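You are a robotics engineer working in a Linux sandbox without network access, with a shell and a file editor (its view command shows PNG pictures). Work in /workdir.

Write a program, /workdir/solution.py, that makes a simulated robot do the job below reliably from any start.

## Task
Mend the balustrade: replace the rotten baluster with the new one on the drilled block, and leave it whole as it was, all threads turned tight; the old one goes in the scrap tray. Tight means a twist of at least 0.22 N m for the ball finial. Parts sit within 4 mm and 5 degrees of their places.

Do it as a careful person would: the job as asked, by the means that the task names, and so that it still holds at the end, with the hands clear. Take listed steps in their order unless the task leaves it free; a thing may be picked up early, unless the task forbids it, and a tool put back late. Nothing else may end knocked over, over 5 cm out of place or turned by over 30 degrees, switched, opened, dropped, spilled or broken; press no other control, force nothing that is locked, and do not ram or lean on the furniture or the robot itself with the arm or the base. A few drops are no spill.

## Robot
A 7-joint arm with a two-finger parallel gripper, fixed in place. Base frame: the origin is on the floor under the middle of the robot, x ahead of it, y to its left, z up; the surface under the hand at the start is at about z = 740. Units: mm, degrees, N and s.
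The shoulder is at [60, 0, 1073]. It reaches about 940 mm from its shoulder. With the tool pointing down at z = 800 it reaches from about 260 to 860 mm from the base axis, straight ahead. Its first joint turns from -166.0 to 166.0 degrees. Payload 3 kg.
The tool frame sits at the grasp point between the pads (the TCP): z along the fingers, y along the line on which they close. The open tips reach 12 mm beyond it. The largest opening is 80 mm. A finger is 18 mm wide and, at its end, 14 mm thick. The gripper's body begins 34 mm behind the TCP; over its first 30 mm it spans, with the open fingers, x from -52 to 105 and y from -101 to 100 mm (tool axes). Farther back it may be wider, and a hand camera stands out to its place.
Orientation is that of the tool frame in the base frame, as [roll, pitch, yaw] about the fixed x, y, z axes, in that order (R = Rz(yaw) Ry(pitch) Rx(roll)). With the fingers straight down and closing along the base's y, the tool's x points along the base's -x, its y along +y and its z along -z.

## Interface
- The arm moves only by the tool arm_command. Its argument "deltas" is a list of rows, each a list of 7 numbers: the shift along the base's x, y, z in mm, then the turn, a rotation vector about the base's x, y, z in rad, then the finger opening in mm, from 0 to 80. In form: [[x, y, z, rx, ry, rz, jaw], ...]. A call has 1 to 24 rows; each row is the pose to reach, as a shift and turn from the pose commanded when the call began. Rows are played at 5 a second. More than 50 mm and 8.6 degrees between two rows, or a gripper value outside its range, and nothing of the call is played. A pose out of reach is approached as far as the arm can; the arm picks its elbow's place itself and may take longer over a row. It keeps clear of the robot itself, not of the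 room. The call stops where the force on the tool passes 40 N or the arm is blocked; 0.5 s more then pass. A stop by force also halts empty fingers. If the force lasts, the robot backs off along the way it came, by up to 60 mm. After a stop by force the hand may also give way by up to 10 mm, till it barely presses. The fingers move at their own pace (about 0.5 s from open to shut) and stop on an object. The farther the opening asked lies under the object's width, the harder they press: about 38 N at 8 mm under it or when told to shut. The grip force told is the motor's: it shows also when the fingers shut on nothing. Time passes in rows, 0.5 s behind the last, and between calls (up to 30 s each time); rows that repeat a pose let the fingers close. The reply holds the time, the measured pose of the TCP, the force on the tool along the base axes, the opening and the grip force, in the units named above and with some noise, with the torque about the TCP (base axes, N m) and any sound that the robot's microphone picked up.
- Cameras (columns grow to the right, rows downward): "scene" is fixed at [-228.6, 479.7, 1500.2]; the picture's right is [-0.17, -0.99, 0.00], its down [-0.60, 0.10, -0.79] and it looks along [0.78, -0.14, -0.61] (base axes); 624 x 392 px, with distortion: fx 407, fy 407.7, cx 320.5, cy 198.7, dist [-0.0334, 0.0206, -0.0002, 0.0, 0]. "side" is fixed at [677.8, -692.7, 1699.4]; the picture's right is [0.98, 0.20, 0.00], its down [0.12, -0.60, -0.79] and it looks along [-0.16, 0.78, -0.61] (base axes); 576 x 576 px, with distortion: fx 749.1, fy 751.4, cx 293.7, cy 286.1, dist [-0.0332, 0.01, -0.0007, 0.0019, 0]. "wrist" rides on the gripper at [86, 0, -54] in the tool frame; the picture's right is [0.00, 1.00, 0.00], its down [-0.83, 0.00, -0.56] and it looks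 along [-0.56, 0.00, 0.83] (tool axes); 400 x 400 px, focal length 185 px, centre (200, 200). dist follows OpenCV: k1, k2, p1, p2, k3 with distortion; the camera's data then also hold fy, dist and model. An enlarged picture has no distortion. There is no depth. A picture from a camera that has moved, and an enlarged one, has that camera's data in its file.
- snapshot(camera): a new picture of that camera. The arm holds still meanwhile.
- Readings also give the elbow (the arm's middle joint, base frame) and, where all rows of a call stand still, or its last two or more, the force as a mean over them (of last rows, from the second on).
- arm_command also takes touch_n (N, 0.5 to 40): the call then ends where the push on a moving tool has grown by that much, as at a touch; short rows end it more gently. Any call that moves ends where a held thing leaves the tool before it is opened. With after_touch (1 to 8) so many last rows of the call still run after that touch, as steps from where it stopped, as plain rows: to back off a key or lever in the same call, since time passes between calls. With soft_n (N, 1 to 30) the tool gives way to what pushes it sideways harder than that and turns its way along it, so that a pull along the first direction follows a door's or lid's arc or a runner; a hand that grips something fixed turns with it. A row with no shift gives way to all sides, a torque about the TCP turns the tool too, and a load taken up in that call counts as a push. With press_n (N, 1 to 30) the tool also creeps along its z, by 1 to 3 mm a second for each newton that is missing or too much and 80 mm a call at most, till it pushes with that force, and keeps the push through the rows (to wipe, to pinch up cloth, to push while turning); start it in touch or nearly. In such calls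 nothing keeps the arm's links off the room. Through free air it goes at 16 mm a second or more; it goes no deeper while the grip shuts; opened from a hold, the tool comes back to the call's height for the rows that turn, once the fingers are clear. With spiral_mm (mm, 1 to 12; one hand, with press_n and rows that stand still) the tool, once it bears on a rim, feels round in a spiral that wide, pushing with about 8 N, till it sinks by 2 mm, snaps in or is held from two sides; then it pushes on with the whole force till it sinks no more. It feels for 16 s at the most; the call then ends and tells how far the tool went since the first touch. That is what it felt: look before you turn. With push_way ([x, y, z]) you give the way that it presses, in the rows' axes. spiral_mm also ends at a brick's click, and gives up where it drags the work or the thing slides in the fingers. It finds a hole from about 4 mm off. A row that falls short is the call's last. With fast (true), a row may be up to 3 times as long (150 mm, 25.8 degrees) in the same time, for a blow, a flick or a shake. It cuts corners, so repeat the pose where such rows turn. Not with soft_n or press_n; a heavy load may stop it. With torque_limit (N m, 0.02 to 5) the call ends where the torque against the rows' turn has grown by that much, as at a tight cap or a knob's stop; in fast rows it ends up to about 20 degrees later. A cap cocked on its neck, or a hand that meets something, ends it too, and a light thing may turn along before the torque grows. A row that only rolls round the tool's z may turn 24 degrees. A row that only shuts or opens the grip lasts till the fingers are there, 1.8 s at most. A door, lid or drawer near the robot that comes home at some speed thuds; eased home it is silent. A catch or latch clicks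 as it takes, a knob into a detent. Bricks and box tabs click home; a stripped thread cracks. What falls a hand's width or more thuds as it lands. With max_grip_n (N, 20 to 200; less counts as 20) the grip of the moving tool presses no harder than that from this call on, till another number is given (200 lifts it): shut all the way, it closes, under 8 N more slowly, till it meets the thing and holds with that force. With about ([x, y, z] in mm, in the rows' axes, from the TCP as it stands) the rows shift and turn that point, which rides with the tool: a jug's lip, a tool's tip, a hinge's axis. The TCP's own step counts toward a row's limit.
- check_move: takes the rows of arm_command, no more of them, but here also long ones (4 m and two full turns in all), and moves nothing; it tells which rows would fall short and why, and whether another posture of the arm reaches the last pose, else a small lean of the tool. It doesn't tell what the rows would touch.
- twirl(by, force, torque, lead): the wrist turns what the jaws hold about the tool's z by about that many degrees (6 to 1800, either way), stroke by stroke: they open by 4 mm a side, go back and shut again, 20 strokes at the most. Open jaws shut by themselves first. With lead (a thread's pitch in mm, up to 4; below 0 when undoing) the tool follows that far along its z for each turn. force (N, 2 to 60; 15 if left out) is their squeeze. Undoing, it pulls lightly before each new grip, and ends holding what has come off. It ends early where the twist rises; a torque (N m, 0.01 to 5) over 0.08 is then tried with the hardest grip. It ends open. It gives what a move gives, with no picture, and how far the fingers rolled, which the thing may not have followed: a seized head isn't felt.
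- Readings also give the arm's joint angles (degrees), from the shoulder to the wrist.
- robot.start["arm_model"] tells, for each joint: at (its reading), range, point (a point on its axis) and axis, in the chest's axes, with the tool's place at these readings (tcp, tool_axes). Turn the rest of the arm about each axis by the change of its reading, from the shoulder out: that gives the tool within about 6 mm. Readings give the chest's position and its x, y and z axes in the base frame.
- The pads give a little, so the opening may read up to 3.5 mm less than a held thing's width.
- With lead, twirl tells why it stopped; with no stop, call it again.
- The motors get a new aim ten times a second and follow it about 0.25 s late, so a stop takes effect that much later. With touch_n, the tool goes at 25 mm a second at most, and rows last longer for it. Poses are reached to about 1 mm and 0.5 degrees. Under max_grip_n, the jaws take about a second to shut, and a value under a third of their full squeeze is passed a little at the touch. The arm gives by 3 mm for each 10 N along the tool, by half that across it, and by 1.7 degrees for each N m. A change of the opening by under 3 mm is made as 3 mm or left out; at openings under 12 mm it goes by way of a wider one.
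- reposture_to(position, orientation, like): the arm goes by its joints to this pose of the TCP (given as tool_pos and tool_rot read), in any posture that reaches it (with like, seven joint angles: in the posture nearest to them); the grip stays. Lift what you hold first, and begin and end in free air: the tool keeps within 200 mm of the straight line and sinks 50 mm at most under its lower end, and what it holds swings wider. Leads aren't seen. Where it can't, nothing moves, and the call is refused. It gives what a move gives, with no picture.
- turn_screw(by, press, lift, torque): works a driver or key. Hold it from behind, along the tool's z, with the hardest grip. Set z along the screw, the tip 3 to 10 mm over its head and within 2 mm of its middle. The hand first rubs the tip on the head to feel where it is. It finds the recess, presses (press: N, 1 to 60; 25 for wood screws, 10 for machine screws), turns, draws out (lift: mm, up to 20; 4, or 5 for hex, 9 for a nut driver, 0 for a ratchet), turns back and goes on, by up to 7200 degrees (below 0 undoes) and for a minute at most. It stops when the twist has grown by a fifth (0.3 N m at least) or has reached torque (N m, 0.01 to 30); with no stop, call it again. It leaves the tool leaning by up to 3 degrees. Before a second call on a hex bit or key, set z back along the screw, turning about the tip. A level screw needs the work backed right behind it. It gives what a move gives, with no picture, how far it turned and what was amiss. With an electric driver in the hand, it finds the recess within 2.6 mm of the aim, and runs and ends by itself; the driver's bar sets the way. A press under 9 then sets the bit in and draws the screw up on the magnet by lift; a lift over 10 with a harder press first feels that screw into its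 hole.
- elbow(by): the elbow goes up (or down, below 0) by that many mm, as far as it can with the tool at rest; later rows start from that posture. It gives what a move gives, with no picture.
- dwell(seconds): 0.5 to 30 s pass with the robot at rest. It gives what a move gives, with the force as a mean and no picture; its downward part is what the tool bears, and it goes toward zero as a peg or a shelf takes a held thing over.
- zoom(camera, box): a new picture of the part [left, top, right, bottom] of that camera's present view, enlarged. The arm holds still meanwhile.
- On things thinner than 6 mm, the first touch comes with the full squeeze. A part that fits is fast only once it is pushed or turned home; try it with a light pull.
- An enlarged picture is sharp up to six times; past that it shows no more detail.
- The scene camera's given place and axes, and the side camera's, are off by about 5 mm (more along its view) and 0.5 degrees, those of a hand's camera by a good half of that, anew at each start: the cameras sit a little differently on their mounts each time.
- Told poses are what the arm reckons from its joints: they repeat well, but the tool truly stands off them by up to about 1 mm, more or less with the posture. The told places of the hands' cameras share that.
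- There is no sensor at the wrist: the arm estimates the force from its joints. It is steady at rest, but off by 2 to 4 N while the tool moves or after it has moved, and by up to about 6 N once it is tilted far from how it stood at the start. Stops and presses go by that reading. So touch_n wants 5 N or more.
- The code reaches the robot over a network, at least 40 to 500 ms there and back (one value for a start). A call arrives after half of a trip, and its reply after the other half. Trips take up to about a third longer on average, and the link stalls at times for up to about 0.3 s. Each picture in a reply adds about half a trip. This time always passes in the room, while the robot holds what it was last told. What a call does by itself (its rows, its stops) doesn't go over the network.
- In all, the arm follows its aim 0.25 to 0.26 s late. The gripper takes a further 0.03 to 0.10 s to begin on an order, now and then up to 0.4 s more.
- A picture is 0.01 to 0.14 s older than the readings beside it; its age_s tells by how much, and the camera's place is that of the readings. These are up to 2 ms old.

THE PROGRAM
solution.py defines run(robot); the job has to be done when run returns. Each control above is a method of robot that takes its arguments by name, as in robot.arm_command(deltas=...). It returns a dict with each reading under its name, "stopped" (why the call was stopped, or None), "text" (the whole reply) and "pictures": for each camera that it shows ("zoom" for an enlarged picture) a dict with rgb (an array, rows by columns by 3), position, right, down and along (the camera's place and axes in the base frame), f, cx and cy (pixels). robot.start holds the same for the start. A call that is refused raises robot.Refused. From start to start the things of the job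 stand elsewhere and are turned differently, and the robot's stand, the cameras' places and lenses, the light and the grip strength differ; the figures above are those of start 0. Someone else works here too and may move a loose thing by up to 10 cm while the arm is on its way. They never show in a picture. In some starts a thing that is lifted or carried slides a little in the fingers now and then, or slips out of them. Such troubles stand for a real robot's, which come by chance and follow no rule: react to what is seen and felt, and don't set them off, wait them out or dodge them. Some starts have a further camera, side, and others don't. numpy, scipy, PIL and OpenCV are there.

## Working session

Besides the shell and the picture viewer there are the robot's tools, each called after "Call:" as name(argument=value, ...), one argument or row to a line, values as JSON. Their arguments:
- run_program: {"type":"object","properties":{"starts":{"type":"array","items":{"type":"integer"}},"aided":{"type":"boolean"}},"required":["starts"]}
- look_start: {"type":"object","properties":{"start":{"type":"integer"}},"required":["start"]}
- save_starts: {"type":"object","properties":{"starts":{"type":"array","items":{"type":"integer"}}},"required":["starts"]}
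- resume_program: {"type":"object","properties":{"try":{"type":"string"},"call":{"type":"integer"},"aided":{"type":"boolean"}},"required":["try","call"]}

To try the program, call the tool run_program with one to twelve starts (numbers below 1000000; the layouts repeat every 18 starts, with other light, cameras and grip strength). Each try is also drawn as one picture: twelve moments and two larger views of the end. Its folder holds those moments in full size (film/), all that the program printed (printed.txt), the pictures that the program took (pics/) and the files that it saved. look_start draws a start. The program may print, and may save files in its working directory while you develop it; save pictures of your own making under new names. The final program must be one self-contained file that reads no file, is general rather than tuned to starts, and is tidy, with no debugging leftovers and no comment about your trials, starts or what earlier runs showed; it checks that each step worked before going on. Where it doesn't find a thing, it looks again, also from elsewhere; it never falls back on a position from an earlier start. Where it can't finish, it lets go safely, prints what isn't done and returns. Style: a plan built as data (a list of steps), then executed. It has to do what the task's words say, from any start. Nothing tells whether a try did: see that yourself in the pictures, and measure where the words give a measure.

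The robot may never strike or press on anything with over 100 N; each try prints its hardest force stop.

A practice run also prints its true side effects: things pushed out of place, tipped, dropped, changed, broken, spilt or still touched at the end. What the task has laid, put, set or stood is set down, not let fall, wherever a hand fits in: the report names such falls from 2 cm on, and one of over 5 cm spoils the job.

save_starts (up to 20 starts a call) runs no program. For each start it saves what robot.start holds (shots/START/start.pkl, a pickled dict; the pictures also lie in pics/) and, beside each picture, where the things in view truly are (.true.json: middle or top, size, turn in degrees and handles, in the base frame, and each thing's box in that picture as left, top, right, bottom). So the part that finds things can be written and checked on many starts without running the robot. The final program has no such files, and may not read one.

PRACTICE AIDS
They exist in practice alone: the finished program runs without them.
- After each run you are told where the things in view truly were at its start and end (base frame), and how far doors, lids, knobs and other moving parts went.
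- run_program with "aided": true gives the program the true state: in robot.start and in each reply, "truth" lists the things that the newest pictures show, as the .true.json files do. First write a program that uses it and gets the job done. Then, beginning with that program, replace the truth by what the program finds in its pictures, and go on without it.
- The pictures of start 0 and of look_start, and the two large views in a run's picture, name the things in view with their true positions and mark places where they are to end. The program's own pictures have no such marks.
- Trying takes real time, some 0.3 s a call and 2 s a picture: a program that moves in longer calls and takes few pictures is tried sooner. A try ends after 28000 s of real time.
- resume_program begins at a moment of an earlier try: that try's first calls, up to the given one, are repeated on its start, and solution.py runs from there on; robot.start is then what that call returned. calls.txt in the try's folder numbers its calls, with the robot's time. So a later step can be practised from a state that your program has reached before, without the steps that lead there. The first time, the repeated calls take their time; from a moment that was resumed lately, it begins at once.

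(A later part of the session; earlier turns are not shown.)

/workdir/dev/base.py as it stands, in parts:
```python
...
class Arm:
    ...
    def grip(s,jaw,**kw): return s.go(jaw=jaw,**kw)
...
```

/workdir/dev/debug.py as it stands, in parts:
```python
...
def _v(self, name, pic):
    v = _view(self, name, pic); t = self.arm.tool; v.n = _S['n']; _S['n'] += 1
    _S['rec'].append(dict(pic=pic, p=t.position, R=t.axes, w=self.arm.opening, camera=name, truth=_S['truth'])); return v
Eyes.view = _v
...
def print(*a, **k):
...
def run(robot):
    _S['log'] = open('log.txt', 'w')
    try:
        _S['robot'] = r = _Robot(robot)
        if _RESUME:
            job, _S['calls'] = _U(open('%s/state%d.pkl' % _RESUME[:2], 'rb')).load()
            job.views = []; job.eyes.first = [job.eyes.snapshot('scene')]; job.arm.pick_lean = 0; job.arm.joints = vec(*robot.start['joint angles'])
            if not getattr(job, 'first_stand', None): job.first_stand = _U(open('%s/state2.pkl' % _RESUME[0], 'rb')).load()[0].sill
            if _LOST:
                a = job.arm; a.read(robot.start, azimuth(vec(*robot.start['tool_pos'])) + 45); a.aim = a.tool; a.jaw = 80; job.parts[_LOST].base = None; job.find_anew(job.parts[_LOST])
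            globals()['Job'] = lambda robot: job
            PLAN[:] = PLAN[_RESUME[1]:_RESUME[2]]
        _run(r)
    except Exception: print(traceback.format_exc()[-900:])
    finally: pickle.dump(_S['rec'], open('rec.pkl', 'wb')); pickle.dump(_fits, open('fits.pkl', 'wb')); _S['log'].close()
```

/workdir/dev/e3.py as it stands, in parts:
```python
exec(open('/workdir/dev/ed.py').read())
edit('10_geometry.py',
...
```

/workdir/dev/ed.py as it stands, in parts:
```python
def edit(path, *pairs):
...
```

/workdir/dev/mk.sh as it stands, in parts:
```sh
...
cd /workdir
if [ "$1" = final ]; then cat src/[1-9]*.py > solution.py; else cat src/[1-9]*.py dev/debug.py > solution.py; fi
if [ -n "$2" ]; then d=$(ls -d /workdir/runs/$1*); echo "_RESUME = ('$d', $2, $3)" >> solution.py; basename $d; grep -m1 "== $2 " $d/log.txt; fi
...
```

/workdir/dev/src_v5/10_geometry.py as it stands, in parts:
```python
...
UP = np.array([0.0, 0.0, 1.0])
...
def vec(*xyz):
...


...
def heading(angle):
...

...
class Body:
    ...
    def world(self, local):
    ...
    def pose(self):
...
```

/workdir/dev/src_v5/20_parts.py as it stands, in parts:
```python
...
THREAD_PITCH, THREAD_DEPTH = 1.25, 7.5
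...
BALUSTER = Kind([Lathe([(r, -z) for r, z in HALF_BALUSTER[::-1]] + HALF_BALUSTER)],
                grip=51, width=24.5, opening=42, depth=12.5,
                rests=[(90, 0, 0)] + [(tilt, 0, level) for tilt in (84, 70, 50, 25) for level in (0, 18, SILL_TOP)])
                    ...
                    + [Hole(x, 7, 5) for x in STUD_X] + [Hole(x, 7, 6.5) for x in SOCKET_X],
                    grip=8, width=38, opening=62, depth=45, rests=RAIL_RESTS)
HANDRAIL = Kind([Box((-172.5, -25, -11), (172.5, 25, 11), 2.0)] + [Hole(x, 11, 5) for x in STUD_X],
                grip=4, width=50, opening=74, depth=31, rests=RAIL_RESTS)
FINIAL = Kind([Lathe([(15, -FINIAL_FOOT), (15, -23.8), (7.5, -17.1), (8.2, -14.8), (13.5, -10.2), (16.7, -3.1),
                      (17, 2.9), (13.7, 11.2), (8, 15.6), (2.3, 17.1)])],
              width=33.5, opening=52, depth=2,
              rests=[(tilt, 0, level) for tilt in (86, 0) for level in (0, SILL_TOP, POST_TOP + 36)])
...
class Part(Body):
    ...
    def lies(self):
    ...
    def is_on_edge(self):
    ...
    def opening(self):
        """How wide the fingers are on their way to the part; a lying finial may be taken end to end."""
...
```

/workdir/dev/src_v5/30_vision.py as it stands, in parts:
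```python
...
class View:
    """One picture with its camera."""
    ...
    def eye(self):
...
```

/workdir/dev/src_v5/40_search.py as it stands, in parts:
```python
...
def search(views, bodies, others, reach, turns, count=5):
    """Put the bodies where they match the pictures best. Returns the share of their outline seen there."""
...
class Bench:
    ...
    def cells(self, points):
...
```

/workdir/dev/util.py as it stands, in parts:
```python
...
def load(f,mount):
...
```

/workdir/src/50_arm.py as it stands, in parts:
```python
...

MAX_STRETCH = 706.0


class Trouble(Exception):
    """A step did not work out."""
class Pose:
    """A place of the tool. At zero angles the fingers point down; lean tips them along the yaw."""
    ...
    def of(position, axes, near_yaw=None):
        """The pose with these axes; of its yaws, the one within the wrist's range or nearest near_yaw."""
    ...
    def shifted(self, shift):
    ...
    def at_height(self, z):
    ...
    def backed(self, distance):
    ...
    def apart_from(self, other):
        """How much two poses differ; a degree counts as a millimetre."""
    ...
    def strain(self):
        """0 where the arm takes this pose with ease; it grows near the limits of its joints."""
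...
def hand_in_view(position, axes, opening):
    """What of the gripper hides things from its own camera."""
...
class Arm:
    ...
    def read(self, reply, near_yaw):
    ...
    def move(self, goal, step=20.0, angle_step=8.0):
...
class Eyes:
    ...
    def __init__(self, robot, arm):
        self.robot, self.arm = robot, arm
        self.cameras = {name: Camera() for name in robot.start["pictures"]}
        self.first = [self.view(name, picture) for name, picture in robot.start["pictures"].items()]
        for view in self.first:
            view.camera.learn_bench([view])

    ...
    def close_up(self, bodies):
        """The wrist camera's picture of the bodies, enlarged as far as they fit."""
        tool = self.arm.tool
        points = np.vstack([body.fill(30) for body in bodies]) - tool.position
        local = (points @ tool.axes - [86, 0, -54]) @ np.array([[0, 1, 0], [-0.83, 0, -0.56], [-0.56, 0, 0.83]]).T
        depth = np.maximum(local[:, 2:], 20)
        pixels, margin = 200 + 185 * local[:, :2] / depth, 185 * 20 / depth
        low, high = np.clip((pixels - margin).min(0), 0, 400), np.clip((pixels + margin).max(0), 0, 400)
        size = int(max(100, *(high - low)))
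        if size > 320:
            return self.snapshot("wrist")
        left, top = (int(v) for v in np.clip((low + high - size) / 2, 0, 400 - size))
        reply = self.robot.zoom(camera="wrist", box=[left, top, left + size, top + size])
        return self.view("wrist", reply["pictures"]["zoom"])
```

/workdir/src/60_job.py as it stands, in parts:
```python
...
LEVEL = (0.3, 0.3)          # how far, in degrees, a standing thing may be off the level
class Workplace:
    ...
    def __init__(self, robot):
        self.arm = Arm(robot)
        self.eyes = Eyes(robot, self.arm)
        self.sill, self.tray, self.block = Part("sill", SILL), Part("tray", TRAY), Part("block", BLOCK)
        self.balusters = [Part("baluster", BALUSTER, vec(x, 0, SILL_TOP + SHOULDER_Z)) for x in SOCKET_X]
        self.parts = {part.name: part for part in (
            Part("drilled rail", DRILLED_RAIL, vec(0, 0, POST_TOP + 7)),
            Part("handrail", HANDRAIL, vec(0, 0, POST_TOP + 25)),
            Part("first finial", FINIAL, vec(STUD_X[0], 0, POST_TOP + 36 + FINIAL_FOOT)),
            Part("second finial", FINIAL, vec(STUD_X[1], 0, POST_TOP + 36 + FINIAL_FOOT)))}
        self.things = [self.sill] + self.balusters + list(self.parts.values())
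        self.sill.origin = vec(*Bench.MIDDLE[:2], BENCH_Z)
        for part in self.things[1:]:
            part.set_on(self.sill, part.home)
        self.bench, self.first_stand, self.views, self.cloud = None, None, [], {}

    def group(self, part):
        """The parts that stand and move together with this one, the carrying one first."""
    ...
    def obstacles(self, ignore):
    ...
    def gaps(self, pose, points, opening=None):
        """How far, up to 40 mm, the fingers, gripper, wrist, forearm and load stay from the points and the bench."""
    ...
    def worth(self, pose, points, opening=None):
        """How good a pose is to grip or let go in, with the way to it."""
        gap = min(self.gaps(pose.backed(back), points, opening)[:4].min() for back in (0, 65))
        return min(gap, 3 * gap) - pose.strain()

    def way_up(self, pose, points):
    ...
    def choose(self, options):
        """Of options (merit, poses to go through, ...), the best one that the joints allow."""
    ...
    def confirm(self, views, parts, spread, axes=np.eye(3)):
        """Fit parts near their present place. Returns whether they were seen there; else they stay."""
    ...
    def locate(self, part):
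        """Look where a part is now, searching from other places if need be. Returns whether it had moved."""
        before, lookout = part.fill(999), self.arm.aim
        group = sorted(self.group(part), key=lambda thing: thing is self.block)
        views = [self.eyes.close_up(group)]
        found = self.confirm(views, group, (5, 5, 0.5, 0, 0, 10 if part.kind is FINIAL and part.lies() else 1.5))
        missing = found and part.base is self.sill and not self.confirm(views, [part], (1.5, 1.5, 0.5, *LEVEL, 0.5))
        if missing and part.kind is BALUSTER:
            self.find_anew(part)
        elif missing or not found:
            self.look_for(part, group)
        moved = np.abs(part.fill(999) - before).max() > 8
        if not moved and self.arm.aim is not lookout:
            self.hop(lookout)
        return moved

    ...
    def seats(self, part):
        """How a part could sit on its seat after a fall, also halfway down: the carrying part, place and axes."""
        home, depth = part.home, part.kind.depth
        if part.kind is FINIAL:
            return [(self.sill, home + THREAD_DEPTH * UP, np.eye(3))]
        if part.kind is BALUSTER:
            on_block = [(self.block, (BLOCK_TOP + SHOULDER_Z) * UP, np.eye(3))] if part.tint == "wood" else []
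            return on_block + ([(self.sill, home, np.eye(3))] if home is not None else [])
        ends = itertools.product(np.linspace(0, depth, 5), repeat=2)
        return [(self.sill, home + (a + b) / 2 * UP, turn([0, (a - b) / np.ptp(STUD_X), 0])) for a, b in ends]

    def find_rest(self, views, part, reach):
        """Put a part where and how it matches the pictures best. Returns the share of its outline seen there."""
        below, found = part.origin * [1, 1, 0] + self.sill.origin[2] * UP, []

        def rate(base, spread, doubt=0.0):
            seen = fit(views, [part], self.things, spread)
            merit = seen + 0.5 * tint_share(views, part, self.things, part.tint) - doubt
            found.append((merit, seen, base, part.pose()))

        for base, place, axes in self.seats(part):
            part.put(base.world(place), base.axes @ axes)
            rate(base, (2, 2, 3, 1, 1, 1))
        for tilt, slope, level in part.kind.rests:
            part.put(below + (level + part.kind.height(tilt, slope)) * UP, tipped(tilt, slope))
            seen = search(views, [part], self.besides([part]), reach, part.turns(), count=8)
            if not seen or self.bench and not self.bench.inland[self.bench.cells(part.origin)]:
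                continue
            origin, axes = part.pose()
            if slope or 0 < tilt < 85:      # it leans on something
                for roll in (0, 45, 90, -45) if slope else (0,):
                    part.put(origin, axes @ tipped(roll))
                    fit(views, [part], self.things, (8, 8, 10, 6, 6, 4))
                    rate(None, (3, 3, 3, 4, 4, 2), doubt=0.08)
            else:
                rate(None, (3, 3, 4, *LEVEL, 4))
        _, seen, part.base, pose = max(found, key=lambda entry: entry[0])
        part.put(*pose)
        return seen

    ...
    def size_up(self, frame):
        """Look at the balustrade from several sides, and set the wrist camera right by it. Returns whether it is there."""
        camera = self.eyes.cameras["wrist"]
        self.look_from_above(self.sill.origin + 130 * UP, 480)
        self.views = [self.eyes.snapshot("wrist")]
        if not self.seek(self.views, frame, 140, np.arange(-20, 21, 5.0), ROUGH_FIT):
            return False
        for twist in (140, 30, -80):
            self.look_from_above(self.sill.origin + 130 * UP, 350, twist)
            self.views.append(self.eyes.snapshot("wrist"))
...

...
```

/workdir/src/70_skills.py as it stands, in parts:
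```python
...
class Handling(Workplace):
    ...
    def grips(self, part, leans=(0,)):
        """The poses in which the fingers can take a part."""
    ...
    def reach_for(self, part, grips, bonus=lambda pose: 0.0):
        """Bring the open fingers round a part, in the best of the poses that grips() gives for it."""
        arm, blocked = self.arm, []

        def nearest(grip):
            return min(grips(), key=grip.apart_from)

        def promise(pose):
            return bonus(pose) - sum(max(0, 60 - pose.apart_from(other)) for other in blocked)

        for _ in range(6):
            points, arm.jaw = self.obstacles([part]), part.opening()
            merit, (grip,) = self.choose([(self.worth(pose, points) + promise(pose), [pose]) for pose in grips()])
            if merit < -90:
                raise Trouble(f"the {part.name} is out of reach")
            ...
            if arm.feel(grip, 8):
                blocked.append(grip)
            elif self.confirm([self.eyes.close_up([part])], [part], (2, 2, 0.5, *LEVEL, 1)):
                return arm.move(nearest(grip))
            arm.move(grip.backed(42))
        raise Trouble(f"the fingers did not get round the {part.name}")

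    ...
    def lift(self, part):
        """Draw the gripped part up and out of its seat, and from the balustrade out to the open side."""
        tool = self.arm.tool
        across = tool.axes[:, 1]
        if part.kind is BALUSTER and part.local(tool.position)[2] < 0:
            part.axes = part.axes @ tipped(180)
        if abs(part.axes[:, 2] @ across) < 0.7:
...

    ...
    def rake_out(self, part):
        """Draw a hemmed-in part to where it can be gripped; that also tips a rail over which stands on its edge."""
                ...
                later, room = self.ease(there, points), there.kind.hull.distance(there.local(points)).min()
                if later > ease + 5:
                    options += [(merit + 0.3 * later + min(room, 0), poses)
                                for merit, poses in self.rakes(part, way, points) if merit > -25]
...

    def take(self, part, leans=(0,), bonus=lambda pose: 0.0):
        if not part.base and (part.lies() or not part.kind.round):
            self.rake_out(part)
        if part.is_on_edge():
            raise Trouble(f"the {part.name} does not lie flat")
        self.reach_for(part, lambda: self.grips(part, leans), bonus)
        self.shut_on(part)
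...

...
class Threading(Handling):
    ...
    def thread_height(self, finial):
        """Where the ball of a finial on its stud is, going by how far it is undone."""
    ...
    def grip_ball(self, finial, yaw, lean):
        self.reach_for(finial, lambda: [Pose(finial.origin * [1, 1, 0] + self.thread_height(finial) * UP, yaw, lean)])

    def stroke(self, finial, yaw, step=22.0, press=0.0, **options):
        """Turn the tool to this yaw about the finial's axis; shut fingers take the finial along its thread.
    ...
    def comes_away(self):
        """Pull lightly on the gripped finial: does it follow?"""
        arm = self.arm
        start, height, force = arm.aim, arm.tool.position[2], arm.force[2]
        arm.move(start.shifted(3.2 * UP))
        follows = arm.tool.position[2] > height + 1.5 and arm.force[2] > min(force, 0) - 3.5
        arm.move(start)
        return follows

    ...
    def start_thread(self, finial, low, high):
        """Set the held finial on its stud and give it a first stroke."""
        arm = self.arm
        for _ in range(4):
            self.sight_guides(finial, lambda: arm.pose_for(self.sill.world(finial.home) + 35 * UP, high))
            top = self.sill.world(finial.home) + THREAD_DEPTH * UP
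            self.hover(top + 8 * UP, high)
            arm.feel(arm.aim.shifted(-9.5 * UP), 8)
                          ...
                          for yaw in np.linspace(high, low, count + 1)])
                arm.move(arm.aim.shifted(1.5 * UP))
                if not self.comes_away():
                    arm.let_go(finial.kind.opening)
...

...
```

View /workdir/dev/m.png

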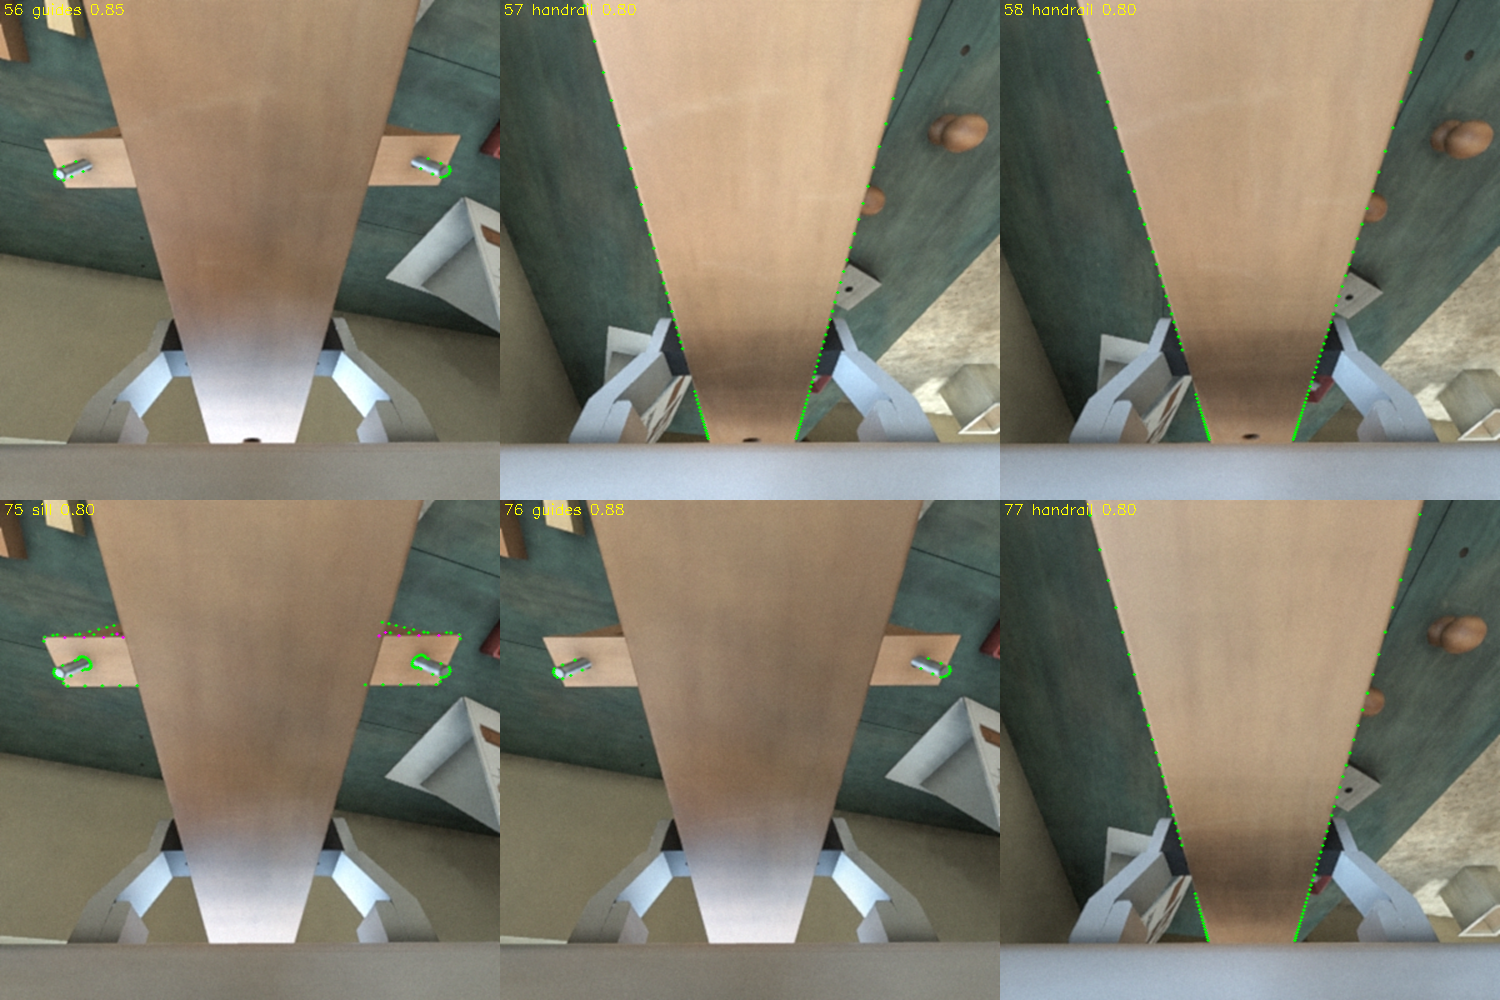

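```bash
cd /workdir && cat > dev/cc.py <<'E'
exec(open('/workdir/dev/util.py').read())
for run in sorted(glob.glob('/workdir/runs/%s*'%sys.argv[1])):
    rec=pickle.load(open(run+'/rec.pkl','rb'))
    L=np.array([(vec(*r['pic']['position'])-r['p'])@r['R'] for r in rec if r['camera']=='wrist'])
    d=np.linalg.norm(L-np.median(L,0),axis=1)
    print(run[-8:],np.median(L,0).round(1),'max %.1f'%d.max(),'n>0.7:',(d>0.7).sum(),len(d),[(int(i),round(float(d[i]),1)) for i in np.flatnonzero(d>1.2)][:12])
E
python3 dev/cc.py 068; grep -n "start_thread\|check_hold<hover.*finial" runs/068_start217/log.txt | sed -E 's/ +/ /g; s/\[ /[/g; s/ J [-0-9 ]+sw [-0-9]+//' | cut -c1-170 | head -30
```

```text
start209 [ 87.   -0.4 -53.5] max 2.8 n>0.7: 75 139 [(7, 1.2), (8, 1.6), (11, 1.3), (17, 1.7), (20, 1.5), (26, 1.4), (28, 1.8), (29, 1.2), (30, 1.5), (31, 1.3), (37, 1.8), (38, 1.9)]
start210 [ 86.5  -0.2 -53.7] max 2.2 n>0.7: 53 90 [(13, 1.3), (19, 1.3), (33, 2.2), (34, 2.2), (36, 1.2), (61, 1.8), (74, 1.5), (75, 1.4), (86, 1.3), (87, 1.5)]
start211 [ 85.6  -0.6 -53.5] max 2.2 n>0.7: 53 93 [(2, 2.1), (5, 1.4), (12, 1.6), (13, 1.9), (23, 1.6), (26, 1.3), (27, 1.2), (28, 1.2), (29, 1.4), (30, 1.5), (33, 2.1), (34, 2.2)]
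start212 [ 86.6  -0.4 -53.7] max 1.7 n>0.7: 45 93 [(2, 1.4), (4, 1.3), (12, 1.4), (13, 1.2), (18, 1.4), (19, 1.5), (20, 1.4), (24, 1.3), (26, 1.7), (33, 1.6), (34, 1.7), (36, 1.3)]
start213 [ 86.6   0.4 -53.7] max 1.1 n>0.7: 17 41 []
start214 [ 86.5  -0.3 -53.6] max 2.2 n>0.7: 78 97 [(2, 1.5), (15, 1.5), (19, 1.5), (21, 1.5), (24, 1.4), (37, 1.2), (38, 1.6), (42, 1.2), (51, 1.3), (52, 1.4), (53, 1.5), (54, 1.5)]
start215 [ 85.9  -0.4 -53.8] max 1.7 n>0.7: 40 95 [(12, 1.3), (58, 1.4), (59, 1.5), (61, 1.2), (66, 1.7), (67, 1.5), (76, 1.3), (77, 1.3), (78, 1.4), (79, 1.3), (80, 1.3)]
start216 [ 86.7   0.2 -53.6] max 1.8 n>0.7: 68 101 [(2, 1.3), (4, 1.5), (11, 1.3), (12, 1.7), (17, 1.6), (19, 1.3), (24, 1.4), (25, 1.3), (26, 1.2), (27, 1.4), (55, 1.4), (57, 1.6)]
start217 [ 86.4   0.3 -53.5] max 2.8 n>0.7: 145 154 [(0, 1.4), (1, 1.3), (3, 1.6), (4, 1.3), (5, 1.4), (6, 1.2), (7, 1.3), (9, 1.4), (10, 1.4), (12, 1.6), (13, 1.2), (14, 1.5)]
start218 [ 86.7  -0.6 -53.6] max 2.2 n>0.7: 29 69 [(2, 1.6), (4, 1.2), (12, 2.1), (18, 1.8), (19, 1.6), (20, 1.8), (21, 1.4), (22, 1.6), (23, 1.7), (24, 1.7), (25, 1.5), (36, 1.7)]
start219 [ 85.4   0.1 -53.5] max 2.3 n>0.7: 69 120 [(0, 1.4), (2, 1.8), (4, 1.7), (12, 1.6), (13, 2.1), (18, 1.8), (19, 1.7), (21, 1.3), (24, 1.2), (25, 1.6), (36, 1.2), (37, 1.2)]
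start220 [ 85.6  -0.1 -53.8] max 1.7 n>0.7: 43 95 [(12, 1.3), (13, 1.4), (18, 1.2), (19, 1.5), (22, 1.2), (33, 1.6), (34, 1.7), (37, 1.2), (58, 1.7), (59, 1.7), (60, 1.2), (61, 1.6)]
636:870.9 #409 fit279 sight_guides<start_thread v75 guides 1 0.77 [782.6 308.5 740. ] yaw 118.5 tilt 0.2 d [-0.7 0.7 0. ] 
637:872.1 #410 hop<hover<start_thread 1 [717.9 426.9 987.1] F [0.3 0.4 1. ] Tz -0.2 w 32.7
638:872.1 #411 fit280 check_hold<hover v76 second finial 1 0.96 [717.7 426.5 987. ] yaw 48.4 tilt 1.0 d [-0.3 -0.2 -0.3] 
639:873.6 #412 move<hover<start_thread 1 [718.1 426.9 986.2] F [1.5 1.2 2.1] Tz -0.14 w 32.7
640:875.1 #413 start_thread<screw_on<f 4 {'touch_n': 8} [718. 427. 980.7] F [-0.6 -2. 7.3] Tz -0.14 w 32.7
642:880.7 #415 move<start_thread<screw_on 1 [717.8 426.1 980. ] F [1.7 -0.8 5.4] Tz -0.15 w 32.7
643:881.6 #416 move<comes_away<start_thread 1 [717.7 426.1 980.4] F [2.1 -0.4 1.6] Tz -0.13 w 32.7
644:882.4 #417 move<comes_away<start_thread 1 [717.9 425.9 980. ] F [1.6 -1.1 5.8] Tz -0.07 w 32.7
645:883.4 #418 let_go<start_thread<screw_on 1 [717.9 425.9 978. ] F [2.7 0. 4. ] Tz -0.03 w 51.6
```

```bash
cd /workdir && cat > dev/cc2.py <<'E'
exec(open('/workdir/dev/util.py').read())
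np.set_printoptions(precision=1,suppress=True)
run=glob.glob('/workdir/runs/%s*'%sys.argv[1])[0]
rec=pickle.load(open(run+'/rec.pkl','rb'))
for i in map(int,sys.argv[2:]):
    r=rec[i]
    if r['camera']!='wrist': continue
    C=np.array([r['pic'][k] for k in('right','down','along')]).T
    rel=Rotation.from_matrix(r['R'].T@C).as_euler('xyz',degrees=True)
    print(i,r['p'],(vec(*r['pic']['position'])-r['p'])@r['R'],np.round(rel,2).tolist(),'f %.0f'%r['pic']['f'],r['pic'].get('age_s'),'yaw %.0f'%Pose.of(r['p'],r['R']).yaw)
E
python3 dev/cc2.py 068_start217 0 1 2 3 4 5 6 7 8 9 10 11 12 13 14 15 16 72 73 74 75 76 77; python3 dev/cc2.py 068_start219 52 53 54 55 56 57 70 79 80 81 82 83 84 85
```

```text
1 [ 392.8   53.  1218.8] [ 86.2  -1.1 -53.5] [-34.19, -0.06, 89.96] f 185 0.108 yaw -0
3 [ 663.9  265.6 1220.1] [ 86.5  -1.  -53.7] [-34.18, -0.06, 90.03] f 185 0.097 yaw 24
4 [ 789.3  278.3 1090.7] [ 86.4   1.1 -52.9] [-34.28, 0.08, 90.05] f 185 0.098 yaw 163
5 [ 735.9  263.  1089.5] [ 86.7  -1.2 -53.6] [-34.15, -0.05, 89.84] f 185 0.101 yaw 53
6 [ 726.3  344.7 1090. ] [ 85.5  -0.5 -53.9] [-34.29, -0.04, 89.86] f 185 0.108 yaw -57
7 [ 620.   -48.8 1209.9] [ 86.   -1.  -53.6] [-34.23, -0.05, 89.97] f 185 0.113 yaw -5
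8 [ 569.7  237.6 1209.5] [ 86.4  -0.9 -53.6] [-34.21, -0.05, 89.97] f 185 0.107 yaw 25
9 [ 382.4  460.9 1209.6] [ 86.8  -1.  -53.5] [-34.21, -0.02, 89.98] f 185 0.103 yaw 55
10 [ 108.4  559.9 1209.6] [ 87.2  -0.4 -53.5] [-34.17, 0.03, 89.94] f 185 0.117 yaw 85
11 [ 829.7  195.  1033.1] [ 86.1  -1.1 -53.6] [-34.2, -0.09, 89.93] f 274 0.129 yaw -12
12 [848.6 190.9 970.6] [ 85.9  -0.9 -53.8] [-34.22, -0.1, 89.92] f 394 0.101 yaw -12
13 [ 836.2  186.4 1013.8] [ 86.5  -0.8 -53.6] [-34.21, 0.0, 90.02] f 262 0.129 yaw 20
14 [ 835.2  203.9 1033. ] [ 85.3  -0.8 -53.5] [-34.22, -0.05, 89.87] f 293 0.116 yaw -46
15 [849. 191. 971.] [ 85.7  -0.6 -53.1] [-34.21, -0.06, 89.95] f 396 0.105 yaw -46
16 [319.8 530.  824.2] [ 86.4  -1.2 -53.6] [-34.14, -0.08, 89.93] f 398 0.099 yaw 24
72 [565.4 360.2 833. ] [ 87.5   0.5 -53.9] [-34.19, 0.04, 89.98] f 712 0.119 yaw 116
73 [560.2 369.1 770.2] [ 87.    0.3 -53.6] [-34.17, 0.05, 90.01] f 405 0.098 yaw 116
74 [ 719.2  427.2 1005.6] [ 87.1   0.3 -53.8] [-34.15, 0.12, 89.96] f 185 0.102 yaw 113
75 [ 719.2  427.2 1005.6] [ 86.9   0.4 -53.9] [-34.15, 0.11, 89.95] f 741 0.109 yaw 113
76 [717.9 426.9 987.1] [ 87.6   0.3 -53.4] [-34.13, 0.15, 89.96] f 403 0.114 yaw 113
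77 [ 705.2  418.8 1043.5] [ 85.4   1.4 -52.8] [-34.35, -0.02, 90.02] f 283 0.104 yaw 223
52 [166.2 633.8 905.2] [ 85.2   0.7 -53.3] [-34.22, -0.03, 89.99] f 256 0.092 yaw 48
53 [199.7 670.9 754.3] [ 85.3   0.3 -53.7] [-34.21, -0.04, 89.9] f 185 0.082 yaw 48
54 [ 487.6  590.1 1060.2] [ 85.1   0.4 -53.4] [-34.23, -0.01, 89.96] f 185 0.096 yaw 58
55 [ 487.6  590.1 1060.2] [ 85.2   0.5 -53.4] [-34.23, -0.0, 89.95] f 185 0.083 yaw 58
56 [466.4 556.  972.2] [ 85.9  -1.  -53.7] [-34.27, -0.02, 89.96] f 185 0.067 yaw 148
57 [465.9 555.1 960.5] [ 85.9  -1.3 -53.6] [-34.21, 0.02, 89.91] f 185 0.08 yaw 148
70 [178.9 630.1 809.6] [ 85.1   0.6 -53.9] [-34.17, -0.02, 89.95] f 185 0.082 yaw 39
79 [400.6 349.3 833.2] [ 85.1  -0.  -53.4] [-34.26, 0.03, 89.95] f 741 0.066 yaw 86
80 [400.6 349.7 769.2] [ 85.3   0.4 -53.3] [-34.25, 0.03, 89.97] f 416 0.083 yaw 86
81 [ 351.9  626.7 1005.6] [ 87.3   0.  -53.8] [-34.17, 0.0, 89.92] f 270 0.095 yaw 255
82 [ 351.9  626.7 1005.6] [ 87.3   0.  -53.8] [-34.18, 0.01, 89.92] f 741 0.068 yaw 255
83 [351.2 624.4 985.1] [ 87.7  -0.  -53.5] [-34.21, 0.02, 89.94] f 416 0.085 yaw 255
84 [ 351.5  625.  1041.6] [ 87.6  -0.1 -53.3] [-34.21, 0.03, 90.03] f 282 0.074 yaw 255
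85 [351.4 625.9 977. ] [ 87.3  -0.2 -53.5] [-34.23, 0.01, 89.96] f 412 0.071 yaw 255
```

```bash
cd /workdir && cat > dev/cc3.py <<'E'
exec(open('/workdir/dev/util.py').read())
np.set_printoptions(precision=2,suppress=True)
for run in sorted(glob.glob('/workdir/runs/%s*'%sys.argv[1])):
    rec=[r for r in pickle.load(open(run+'/rec.pkl','rb')) if r['camera']=='wrist']
    A=np.vstack([np.c_[r['R'],np.eye(3)] for r in rec]); y=np.concatenate([vec(*r['pic']['position'])-r['p'] for r in rec])
    x=np.linalg.lstsq(A,y,rcond=None)[0]; res=(y-A@x).reshape(-1,3)
    print(run[-8:],'m',x[:3],'b',x[3:],'rms',res.std(0),'max',np.abs(res).max(0), 'first', y[:3]-rec[0]['R']@x[:3])
E
python3 dev/cc3.py 068; python3 - <<'E'
import pickle,glob
s=pickle.load(open(sorted(glob.glob('/workdir/shots/*/start.pkl'))[0],'rb'))
print(s.keys()); print(s['arm_model'] if 'arm_model' in s else '')
E
```

```text
start209 m [ 86.18  -0.   -53.89] b [-0.87 -0.8  -0.35] rms [0.2  0.23 0.26] max [0.74 0.96 1.03] first [-0.92 -1.   -0.54]
start210 m [ 86.21  -0.01 -54.6 ] b [ 0.22 -0.79 -0.87] rms [0.21 0.22 0.22] max [0.75 0.65 0.71] first [ 0.11 -0.79 -1.  ]
start211 m [ 86.19   0.04 -53.97] b [ 1.16 -0.22 -0.5 ] rms [0.19 0.21 0.28] max [0.74 0.58 1.07] first [ 1.19 -0.04 -0.27]
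start212 m [ 86.2   0.  -54.6] b [ 0.27 -0.82 -0.94] rms [0.24 0.2  0.24] max [0.78 0.57 0.94] first [ 0.3 -0.8 -1. ]
start213 m [ 86.25   0.04 -54.65] b [-0.28  0.72 -0.94] rms [0.2  0.15 0.16] max [0.48 0.31 0.42] first [-0.35  0.76 -0.6 ]
start214 m [ 86.23  -0.06 -54.39] b [-0.04 -1.01 -0.76] rms [0.21 0.22 0.19] max [0.76 0.92 0.68] first [ 0.03 -0.99 -0.69]
start215 m [ 86.22  -0.01 -54.39] b [ 0.75  0.05 -0.63] rms [0.17 0.19 0.18] max [0.46 0.74 0.66] first [ 0.72 -0.19 -0.74]
start216 m [ 86.25   0.03 -54.05] b [-0.79 -0.6  -0.46] rms [0.21 0.22 0.27] max [0.54 0.79 1.24] first [-0.95 -0.58 -0.55]
start217 m [ 86.17   0.04 -53.93] b [ 0.14 -1.06 -0.41] rms [0.24 0.27 0.36] max [0.72 0.93 2.15] first [-0.04 -1.1  -0.43]
start218 m [ 86.16  -0.02 -54.11] b [ 0.15 -1.03 -0.51] rms [0.23 0.24 0.23] max [0.72 1.06 1.05] first [ 0.36 -0.98 -0.51]
start219 m [ 86.21  -0.01 -54.2 ] b [ 0.14  1.12 -0.67] rms [0.22 0.21 0.2 ] max [0.83 0.87 0.98] first [ 0.02  1.15 -0.65]
start220 m [ 86.23  -0.02 -54.41] b [ 0.77 -0.15 -0.63] rms [0.18 0.22 0.2 ] max [0.55 0.64 0.62] first [ 0.83 -0.08 -0.71]
dict_keys(['stopped', 'text', 'clock', 'tool_pos', 'tool_rot', 'ft_force', 'torque', 'gripper_width', 'gripper_force', 'joint angles', 'elbow', 'chest position', 'chest axes', 'pictures', 'arm_model'])
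{'at': [6.61, -23.92, 3.62, 120.04, 1.49, 83.87, 9.73], 'range': [[-164.0, 164.0], [-99.0, 99.0], [-164.0, 164.0], [6.0, 174.0], [-164.0, 164.0], [-33.0, 179.0], [-209.0, 119.0]], 'point': [[60.0, 0.0, 0.0], [60.0, 0.0, 0.0], [-67.3, -14.7, 288.9], [6.9, -0.9, 322.2], [391.5, 67.4, 363.0], [391.5, 67.4, 363.0], [478.2, 82.3, 256.0]], 'axis': [[0.0, 0.0, 1.0], [-0.1151, 0.9934, 0.0], [-0.4027, -0.0467, 0.9141], [-0.1722, 0.9847, -0.0256], [0.9798, 0.1686, -0.1073], [-0.1695, 0.9855, 0.0002], [-0.0006, 0.0001, -1.0]], 'slides': [False, False, False, False, False, False, False], 'tcp': [478.1, 82.4, 156.0], 'tool_axes': [[-1.0, -0.0005, 0.0006], [-0.0005, 1.0, 0.0001], [-0.0006, 0.0001, -1.0]]}
```

```bash
cd /workdir && sed -n 624,652p runs/068_start217/log.txt | sed -E 's/ +/ /g; s/\[ /[/g; s/ J [-0-9 ]+sw [-0-9]+//' | cut -c1-170; grep "sill [0-9]" runs/068_start217/log.txt | sed -E 's/ +/ /g; s/\[ /[/g' | cut -c1-130 | tail -22 | head -14;  python3 dev/vf.py 068_start217 600 3 278 279 280
```

```text
846.5 #397 choose reach_for 62 [116.5 10. 0. ]
854.1 #398 hop<travel<reach_for 24 [582.6 355. 1037.6] F [3.6 0.6 1.5] Tz 0.1 w 52.1
857.5 #399 hop<travel<reach_for 14 [565.4 360.2 833. ] F [0.2 0.6 2.9] Tz 0.17 w 52.1
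857.5 #400 fit276 confirm<locate v72 second finial 1 0.97 [560. 369.4 770.2] yaw 51.8 tilt 0.0 d [-0.3 -0.7 1.1] 
858.8 #401 hop<reach_for<take 2 [563.3 363. 811.8] F [0.9 0.6 1.4] Tz 0.03 w 52.1
861.6 #402 reach_for<take<fetch 9 {'touch_n': 8} [560.2 369.1 770.2] F [0.9 0.4 2.3] Tz -0.04 w 52.1
861.6 #403 fit277 confirm<reach_for v73 second finial 1 0.95 [560. 369.2 769.6] yaw 51.8 tilt 0.2 d [0. -0.2 -0.7] 
862.7 #404 move<reach_for<take 1 [560.1 369.4 769.3] F [0. -0.6 2.5] Tz -0.07 w 52.1
865.1 #405 take<fetch<screw_on 8 {'max_grip_n': 200} [559.8 369.3 769.3] F [2.4 -0.1 1. ] Tz 0.02 w 32.7
866.9 #406 pull<lift<_l 5 {'touch_n': 9} [560. 369.2 783.7] F [0.2 -0.2 -1. ] Tz 0.02 w 32.7
870.9 #407 hop<travel<sight_guides 16 [719.2 427.2 1005.6] F [-1.3 1.7 1.6] Tz 0.0 w 32.7
870.9 #408 fit278 confirm<locate v74 sill 7 0.90 [783.3 307.8 740. ] yaw 118.5 tilt 0.2 d [0.1 -1.6 -0.1] 
870.9 #409 fit279 sight_guides<start_thread v75 guides 1 0.77 [782.6 308.5 740. ] yaw 118.5 tilt 0.2 d [-0.7 0.7 0. ] 
872.1 #410 hop<hover<start_thread 1 [717.9 426.9 987.1] F [0.3 0.4 1. ] Tz -0.2 w 32.7
872.1 #411 fit280 check_hold<hover v76 second finial 1 0.96 [717.7 426.5 987. ] yaw 48.4 tilt 1.0 d [-0.3 -0.2 -0.3] 
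873.6 #412 move<hover<start_thread 1 [718.1 426.9 986.2] F [1.5 1.2 2.1] Tz -0.14 w 32.7
875.1 #413 start_thread<screw_on<f 4 {'touch_n': 8} [718. 427. 980.7] F [-0.6 -2. 7.3] Tz -0.14 w 32.7
879.9 #414 screw_on<f<g 21 [717.8 426. 980. ] F [1.1 -1.4 8.5] Tz -0.14 w 32.7
880.7 #415 move<start_thread<screw_on 1 [717.8 426.1 980. ] F [1.7 -0.8 5.4] Tz -0.15 w 32.7
881.6 #416 move<comes_away<start_thread 1 [717.7 426.1 980.4] F [2.1 -0.4 1.6] Tz -0.13 w 32.7
882.4 #417 move<comes_away<start_thread 1 [717.9 425.9 980. ] F [1.6 -1.1 5.8] Tz -0.07 w 32.7
883.4 #418 let_go<start_thread<screw_on 1 [717.9 425.9 978. ] F [2.7 0. 4. ] Tz -0.03 w 51.6
883.4 #418 choose reach_for -1 [223. 0. 0.]
889.2 #419 hop<travel<reach_for 24 [704.7 417.7 1023.8] F [2.8 1.1 -0.1] Tz 0.14 w 51.6 heard: thud
892.1 #420 hop<travel<reach_for 10 [705.2 418.8 1043.5] F [0.6 -0.1 1. ] Tz 0.11 w 51.6
892.1 #421 fit281 confirm<locate v77 sill 8 0.81 [782.6 308.7 739.2] yaw 118.5 tilt 0.2 d [-0. 0.2 -0.8] 
892.1 #421 fit282 confirm<locate v77 second finial 1 0.16 [717. 428.1 976.9] yaw 118.5 tilt 0.1 d [-1. 1.3 -0.1] 
898.9 #423 hop<travel<look_from_above 24 [650. 382.6 1140.7] F [1.4 1.6 0.6] Tz -0.18 w 51.6
905.4 #425 hop<locate<reach_for 24 [705.8 418.3 1042.8] F [0.5 -0.7 1.7] Tz -0.12 w 51.6
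931.7 #441 fit287 confirm<locate v85 sill 8 0.83 [782.5 309. 738.8] yaw 118.5 tilt 0.2 d [-0.6 -0.3 -0.3] 
951.4 #451 fit290 confirm<locate v89 sill 8 0.79 [782.6 308.9 738.7] yaw 118.5 tilt 0.2 d [-1.1 0. -0.1] 
971.1 #461 fit293 confirm<locate v93 sill 8 0.79 [782.5 309.1 738.8] yaw 118.5 tilt 0.2 d [-0.2 -0.9 0. ] 
978.9 #468 fit296 confirm<locate v96 sill 8 0.81 [782.7 309. 738.8] yaw 118.5 tilt 0.2 d [0.2 0.3 0. ] 
1004.3 #480 fit299 confirm<locate v100 sill 8 0.52 [781.5 311.5 738.8] yaw 118.5 tilt 0.2 d [-1.9 1.8 -0. ] 
1007.5 #483 fit300 confirm<locate v102 sill 8 0.28 [714.4 434.2 739.3] yaw 119.1 tilt 0.2 d [-6.7 10.8 0.5] 
1015.3 #488 fit301 confirm<locate v105 sill 8 0.50 [779.2 315.7 739. ] yaw 118.5 tilt 0.2 d [-2.3 6.1 0.2] 
1029.7 #498 fit303 confirm<locate v109 sill 8 0.51 [779.6 315.2 738.8] yaw 118.6 tilt 0.2 d [-1.1 7.5 0. ] 
1033.1 #501 fit304 confirm<locate v111 sill 8 0.20 [714.6 444.5 739. ] yaw 117.4 tilt 0.2 d [7.4 -3.4 0.2] 
1040.4 #506 fit305 confirm<locate v114 sill 8 0.49 [779.6 315.6 739. ] yaw 118.5 tilt 0.2 d [-2. 5.9 0.2] 
1057.5 #518 fit307 confirm<locate v118 sill 8 0.51 [780. 314.6 738.9] yaw 118.7 tilt 0.2 d [-3.1 4.9 0.1] 
1060.7 #521 fit308 confirm<locate v120 sill 8 0.30 [719.4 423. 738.7] yaw 117.7 tilt 0.2 d [-1.5 -0.1 -0.1] 
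1068.2 #526 fit309 confirm<locate v123 sill 8 0.47 [779.1 316.6 739. ] yaw 118.6 tilt 0.2 d [-3.4 7.5 0.2] 
1071.4 #529 fit310 confirm<locate v125 sill 8 0.30 [714. 434.6 738.9] yaw 120.3 tilt 0.2 d [-7.2 11.5 0.1] 
```

View /workdir/dev/m.png

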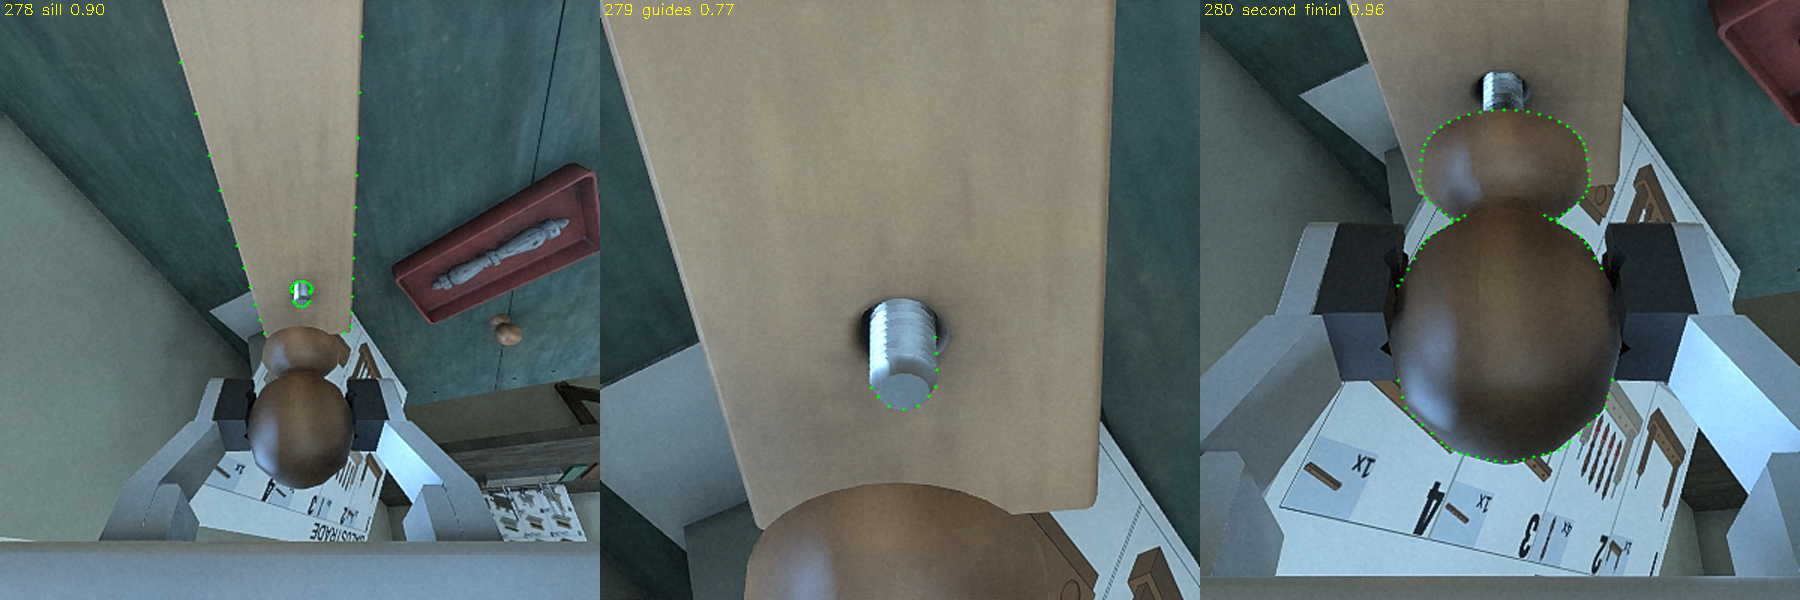

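```bash
cd /workdir && cp -r src dev/src_v6 && cat dev/ed.py | head -20 && grep -h "confirm<locate.*finial 1 0\.[0-5]" runs/06[0-8]*/log.txt | wc -l; grep -l "confirm<locate.*finial 1 0\.[0-5]" runs/06[0-8]*/log.txt | wc -l; grep -h -B1 "confirm<locate.*finial 1 0\.[0-5]" runs/06[0-8]*/log.txt | grep -A1 "confirm<locate.*sill" | grep finial | awk '{print $9}' | tr '\n' ' '
cat > /tmp/e1.py <<'E'
exec(open('/workdir/dev/ed.py').read())
edit('src/20_parts.py',
 ("grip=8, width=38, opening=62,", "grip=8, width=38, opening=52,"),
 ("grip=4, width=50, opening=74,", "grip=4, width=50, opening=64,"))
edit('src/50_arm.py',
 ("MAX_STRETCH = 706.0\n", "MAX_STRETCH = 706.0                     # from the shoulder to the wrist\nCAMERA_MOUNT = vec(86.2, 0, -53.6)      # in the tool frame\n"),
 ("""        self.robot, self.arm = robot, arm
        self.cameras""", """        self.robot, self.arm, self.offsets = robot, arm, []
        self.cameras"""),
 ("""        tool = self.arm.tool
        hand = [hand_in_view(tool.position, tool.axes, self.arm.opening)] if name == "wrist" else []
        return View(picture, self.cameras[name], hand)
""", """        \"\"\"The wrist camera's told place stands a little off the tool's readings; it is brought in line with them.\"\"\"
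        tool, hand = self.arm.tool, []
        if name == "wrist":
            self.offsets.append(picture["position"] - tool.position - tool.axes @ CAMERA_MOUNT)
            picture = {**picture, "position": picture["position"] - np.median(self.offsets, axis=0)}
            hand = [hand_in_view(tool.position, tool.axes, self.arm.opening)]
        return View(picture, self.cameras[name], hand)
"""),
 ("""        local = (points @ tool.axes - [86, 0, -54]) @""", """        local = (points @ tool.axes - CAMERA_MOUNT) @"""))
edit('src/60_job.py',
 ("""        self.bench, self.first_stand, self.views, self.cloud = None, None, [], {}
""", """        self.bench, self.first_stand, self.views, self.cloud, self.blocked = None, None, [], {}, []
"""),
 ("""        \"\"\"How good a pose is to grip or let go in, with the way to it.\"\"\"
        gap = min(self.gaps(pose.backed(back), points, opening)[:4].min() for back in (0, 65))
        return min(gap, 3 * gap) - pose.strain()
""", """        \"\"\"How good a pose is to grip or let go in, with the way to it; poor near one that has proved blocked.\"\"\"
        gap = min(self.gaps(pose.backed(back), points, opening)[:4].min() for back in (0, 65))
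        return min(gap, 3 * gap) - pose.strain() - sum(max(0, 60 - pose.apart_from(other)) for other in self.blocked)
"""),
 ("if missing and part.kind is BALUSTER:", "if missing and part.kind.round:"),
 ("return [(self.sill, home + THREAD_DEPTH * UP, np.eye(3))]", "return [(self.sill, home + height * UP, np.eye(3)) for height in np.linspace(0, THREAD_DEPTH, 3)]"),
 ("            rate(base, (2, 2, 3, 1, 1, 1))\n", "            rate(base, (2, 2, 3, 1, 1, 1), doubt=-0.1 * (part.kind is FINIAL))\n"),
 ("""Look at the balustrade from several sides, and set the wrist camera right by it. Returns whether it is there.""",
  """Look at the balustrade from several sides, and set the wrist camera right by it. False if it isn't there."""))
edit('src/70_skills.py',
 ("""        arm, blocked = self.arm, []

        def nearest(grip):
            return min(grips(), key=grip.apart_from)

        def promise(pose):
            return bonus(pose) - sum(max(0, 60 - pose.apart_from(other)) for other in blocked)

        for _ in range(6):
            points, arm.jaw = self.obstacles([part]), part.opening()
            merit, (grip,) = self.choose([(self.worth(pose, points) + promise(pose), [pose]) for pose in grips()])
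""", """        arm, self.blocked = self.arm, []

        def nearest(grip):
            return min(grips(), key=grip.apart_from)

        for _ in range(6):
            if not part.base and (part.lies() or not part.kind.round):
                self.rake_out(part)
            if part.is_on_edge():
                raise Trouble(f"the {part.name} does not lie flat")
            points, arm.jaw = self.obstacles([part]), part.opening()
            merit, (grip,) = self.choose([(self.worth(pose, points) + bonus(pose), [pose]) for pose in grips()])
"""),
 ("""                blocked.append(grip)
            elif self.confirm([self.eyes.close_up([part])], [part], (2, 2, 0.5, *LEVEL, 1)):
                return arm.move(nearest(grip))
""", """                self.blocked.append(grip)
            elif self.confirm([self.eyes.close_up([part])], [part], (2, 2, 0.5, *LEVEL, 1)):
                if part.kind.round or nearest(grip).apart_from(grip) < 3:   # from here, a rail's ends are not in view
                    return arm.move(nearest(grip))
"""),
 ("""        if not part.base and (part.lies() or not part.kind.round):
            self.rake_out(part)
        if part.is_on_edge():
            raise Trouble(f"the {part.name} does not lie flat")
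        self.reach_for(part, lambda: self.grips(part, leans), bonus)""", """        self.reach_for(part, lambda: self.grips(part, leans), bonus)"""),
 ("                if later > ease + 5:\n", "                if later > ease + 5 and self.bench.inland[self.bench.cells(there.origin)] > 50:\n"),
 ("""        self.reach_for(finial, lambda: [Pose(finial.origin * [1, 1, 0] + self.thread_height(finial) * UP, yaw, lean)])
""", """        def grips():
            if finial.base is not self.sill:
                raise Trouble(f"the {finial.name} has come off its stud")
            return [Pose(finial.origin * [1, 1, 0] + self.thread_height(finial) * UP, yaw, lean)]

        self.reach_for(finial, grips)
"""),
 ("""        start, height, force = arm.aim, arm.tool.position[2], arm.force[2]
        arm.move(start.shifted(3.2 * UP))
        follows = arm.tool.position[2] > height + 1.5 and arm.force[2] > min(force, 0) - 3.5
""", """        start = arm.aim.at_height(arm.tool.position[2])
        arm.move(start.shifted(3 * UP))
        follows = arm.tool.position[2] > start.position[2] + 1.4 and arm.force[2] > -8
"""),
 ("""        \"\"\"Set the held finial on its stud and give it a first stroke.\"\"\"
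        arm = self.arm
        for _ in range(4):
""", """        \"\"\"Set the held finial on its stud and give it a first stroke. If it misses, try a little nearer or farther.\"\"\"
        arm = self.arm
        for offset in (0, 1.3, -1.3, 0):
"""),
 ("top = self.sill.world(finial.home) + THREAD_DEPTH * UP\n", "top = self.sill.world(finial.home) + THREAD_DEPTH * UP + offset * heading(high)\n"),
 ("""                arm.move(arm.aim.shifted(1.5 * UP))
                if not self.comes_away():""", """                if not self.comes_away():"""))
edit('dev/debug.py',
 ("_S['rec'].append(dict(pic=pic,", "_S['rec'].append(dict(pic={**pic, 'position': v.told_eye},"),
 ("job.views = []; job.eyes.first", "job.views = []; job.blocked = []; job.eyes.offsets = getattr(job.eyes, 'offsets', []); job.eyes.first"))
E
python3 /tmp/e1.py && sh dev/mk.sh && awk 'length>120{print FILENAME": "FNR}' src/*.py
```

```text
def edit(path, *pairs):
    path='/workdir/src/'+path if '/' not in path else path
    s=open(path).read()
    for a,b in pairs:
        assert s.count(a)==1,(path,a[:80],s.count(a))
        s=s.replace(a,b)
    open(path,'w').write(s)
def between(path,start,end,new):
    path='/workdir/src/'+path
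    s=open(path).read(); assert s.count(start)==1,(start,s.count(start)); i=s.index(start); j=s.index(end,i+1) if end else len(s)
    open(path,'w').write(s[:i]+new+s[j:])
13
2
0.16 0.14 0.18 0.18 0.14 0.14 0.16 0.14 0.12 0.18 0.12 0.16 
```

```bash
cd /workdir && grep -h "confirm<reach_for.*rail 1" runs/06[2-8]*/log.txt | python3 -c "
import sys,re,numpy as np
d=[np.linalg.norm([float(x) for x in re.search(r' d \[(.*?)\]',l).group(1).split()]) for l in sys.stdin]
print(len(d),np.round(np.sort(d)[-25:],1))"
```

```text
99 [0.8 0.8 0.8 0.8 0.8 0.8 0.8 0.8 0.8 0.8 0.8 0.9 0.9 0.9 0.9 1.  1.1 1.1
 1.1 1.2 1.2 1.3 1.5 1.8 6.3]
```

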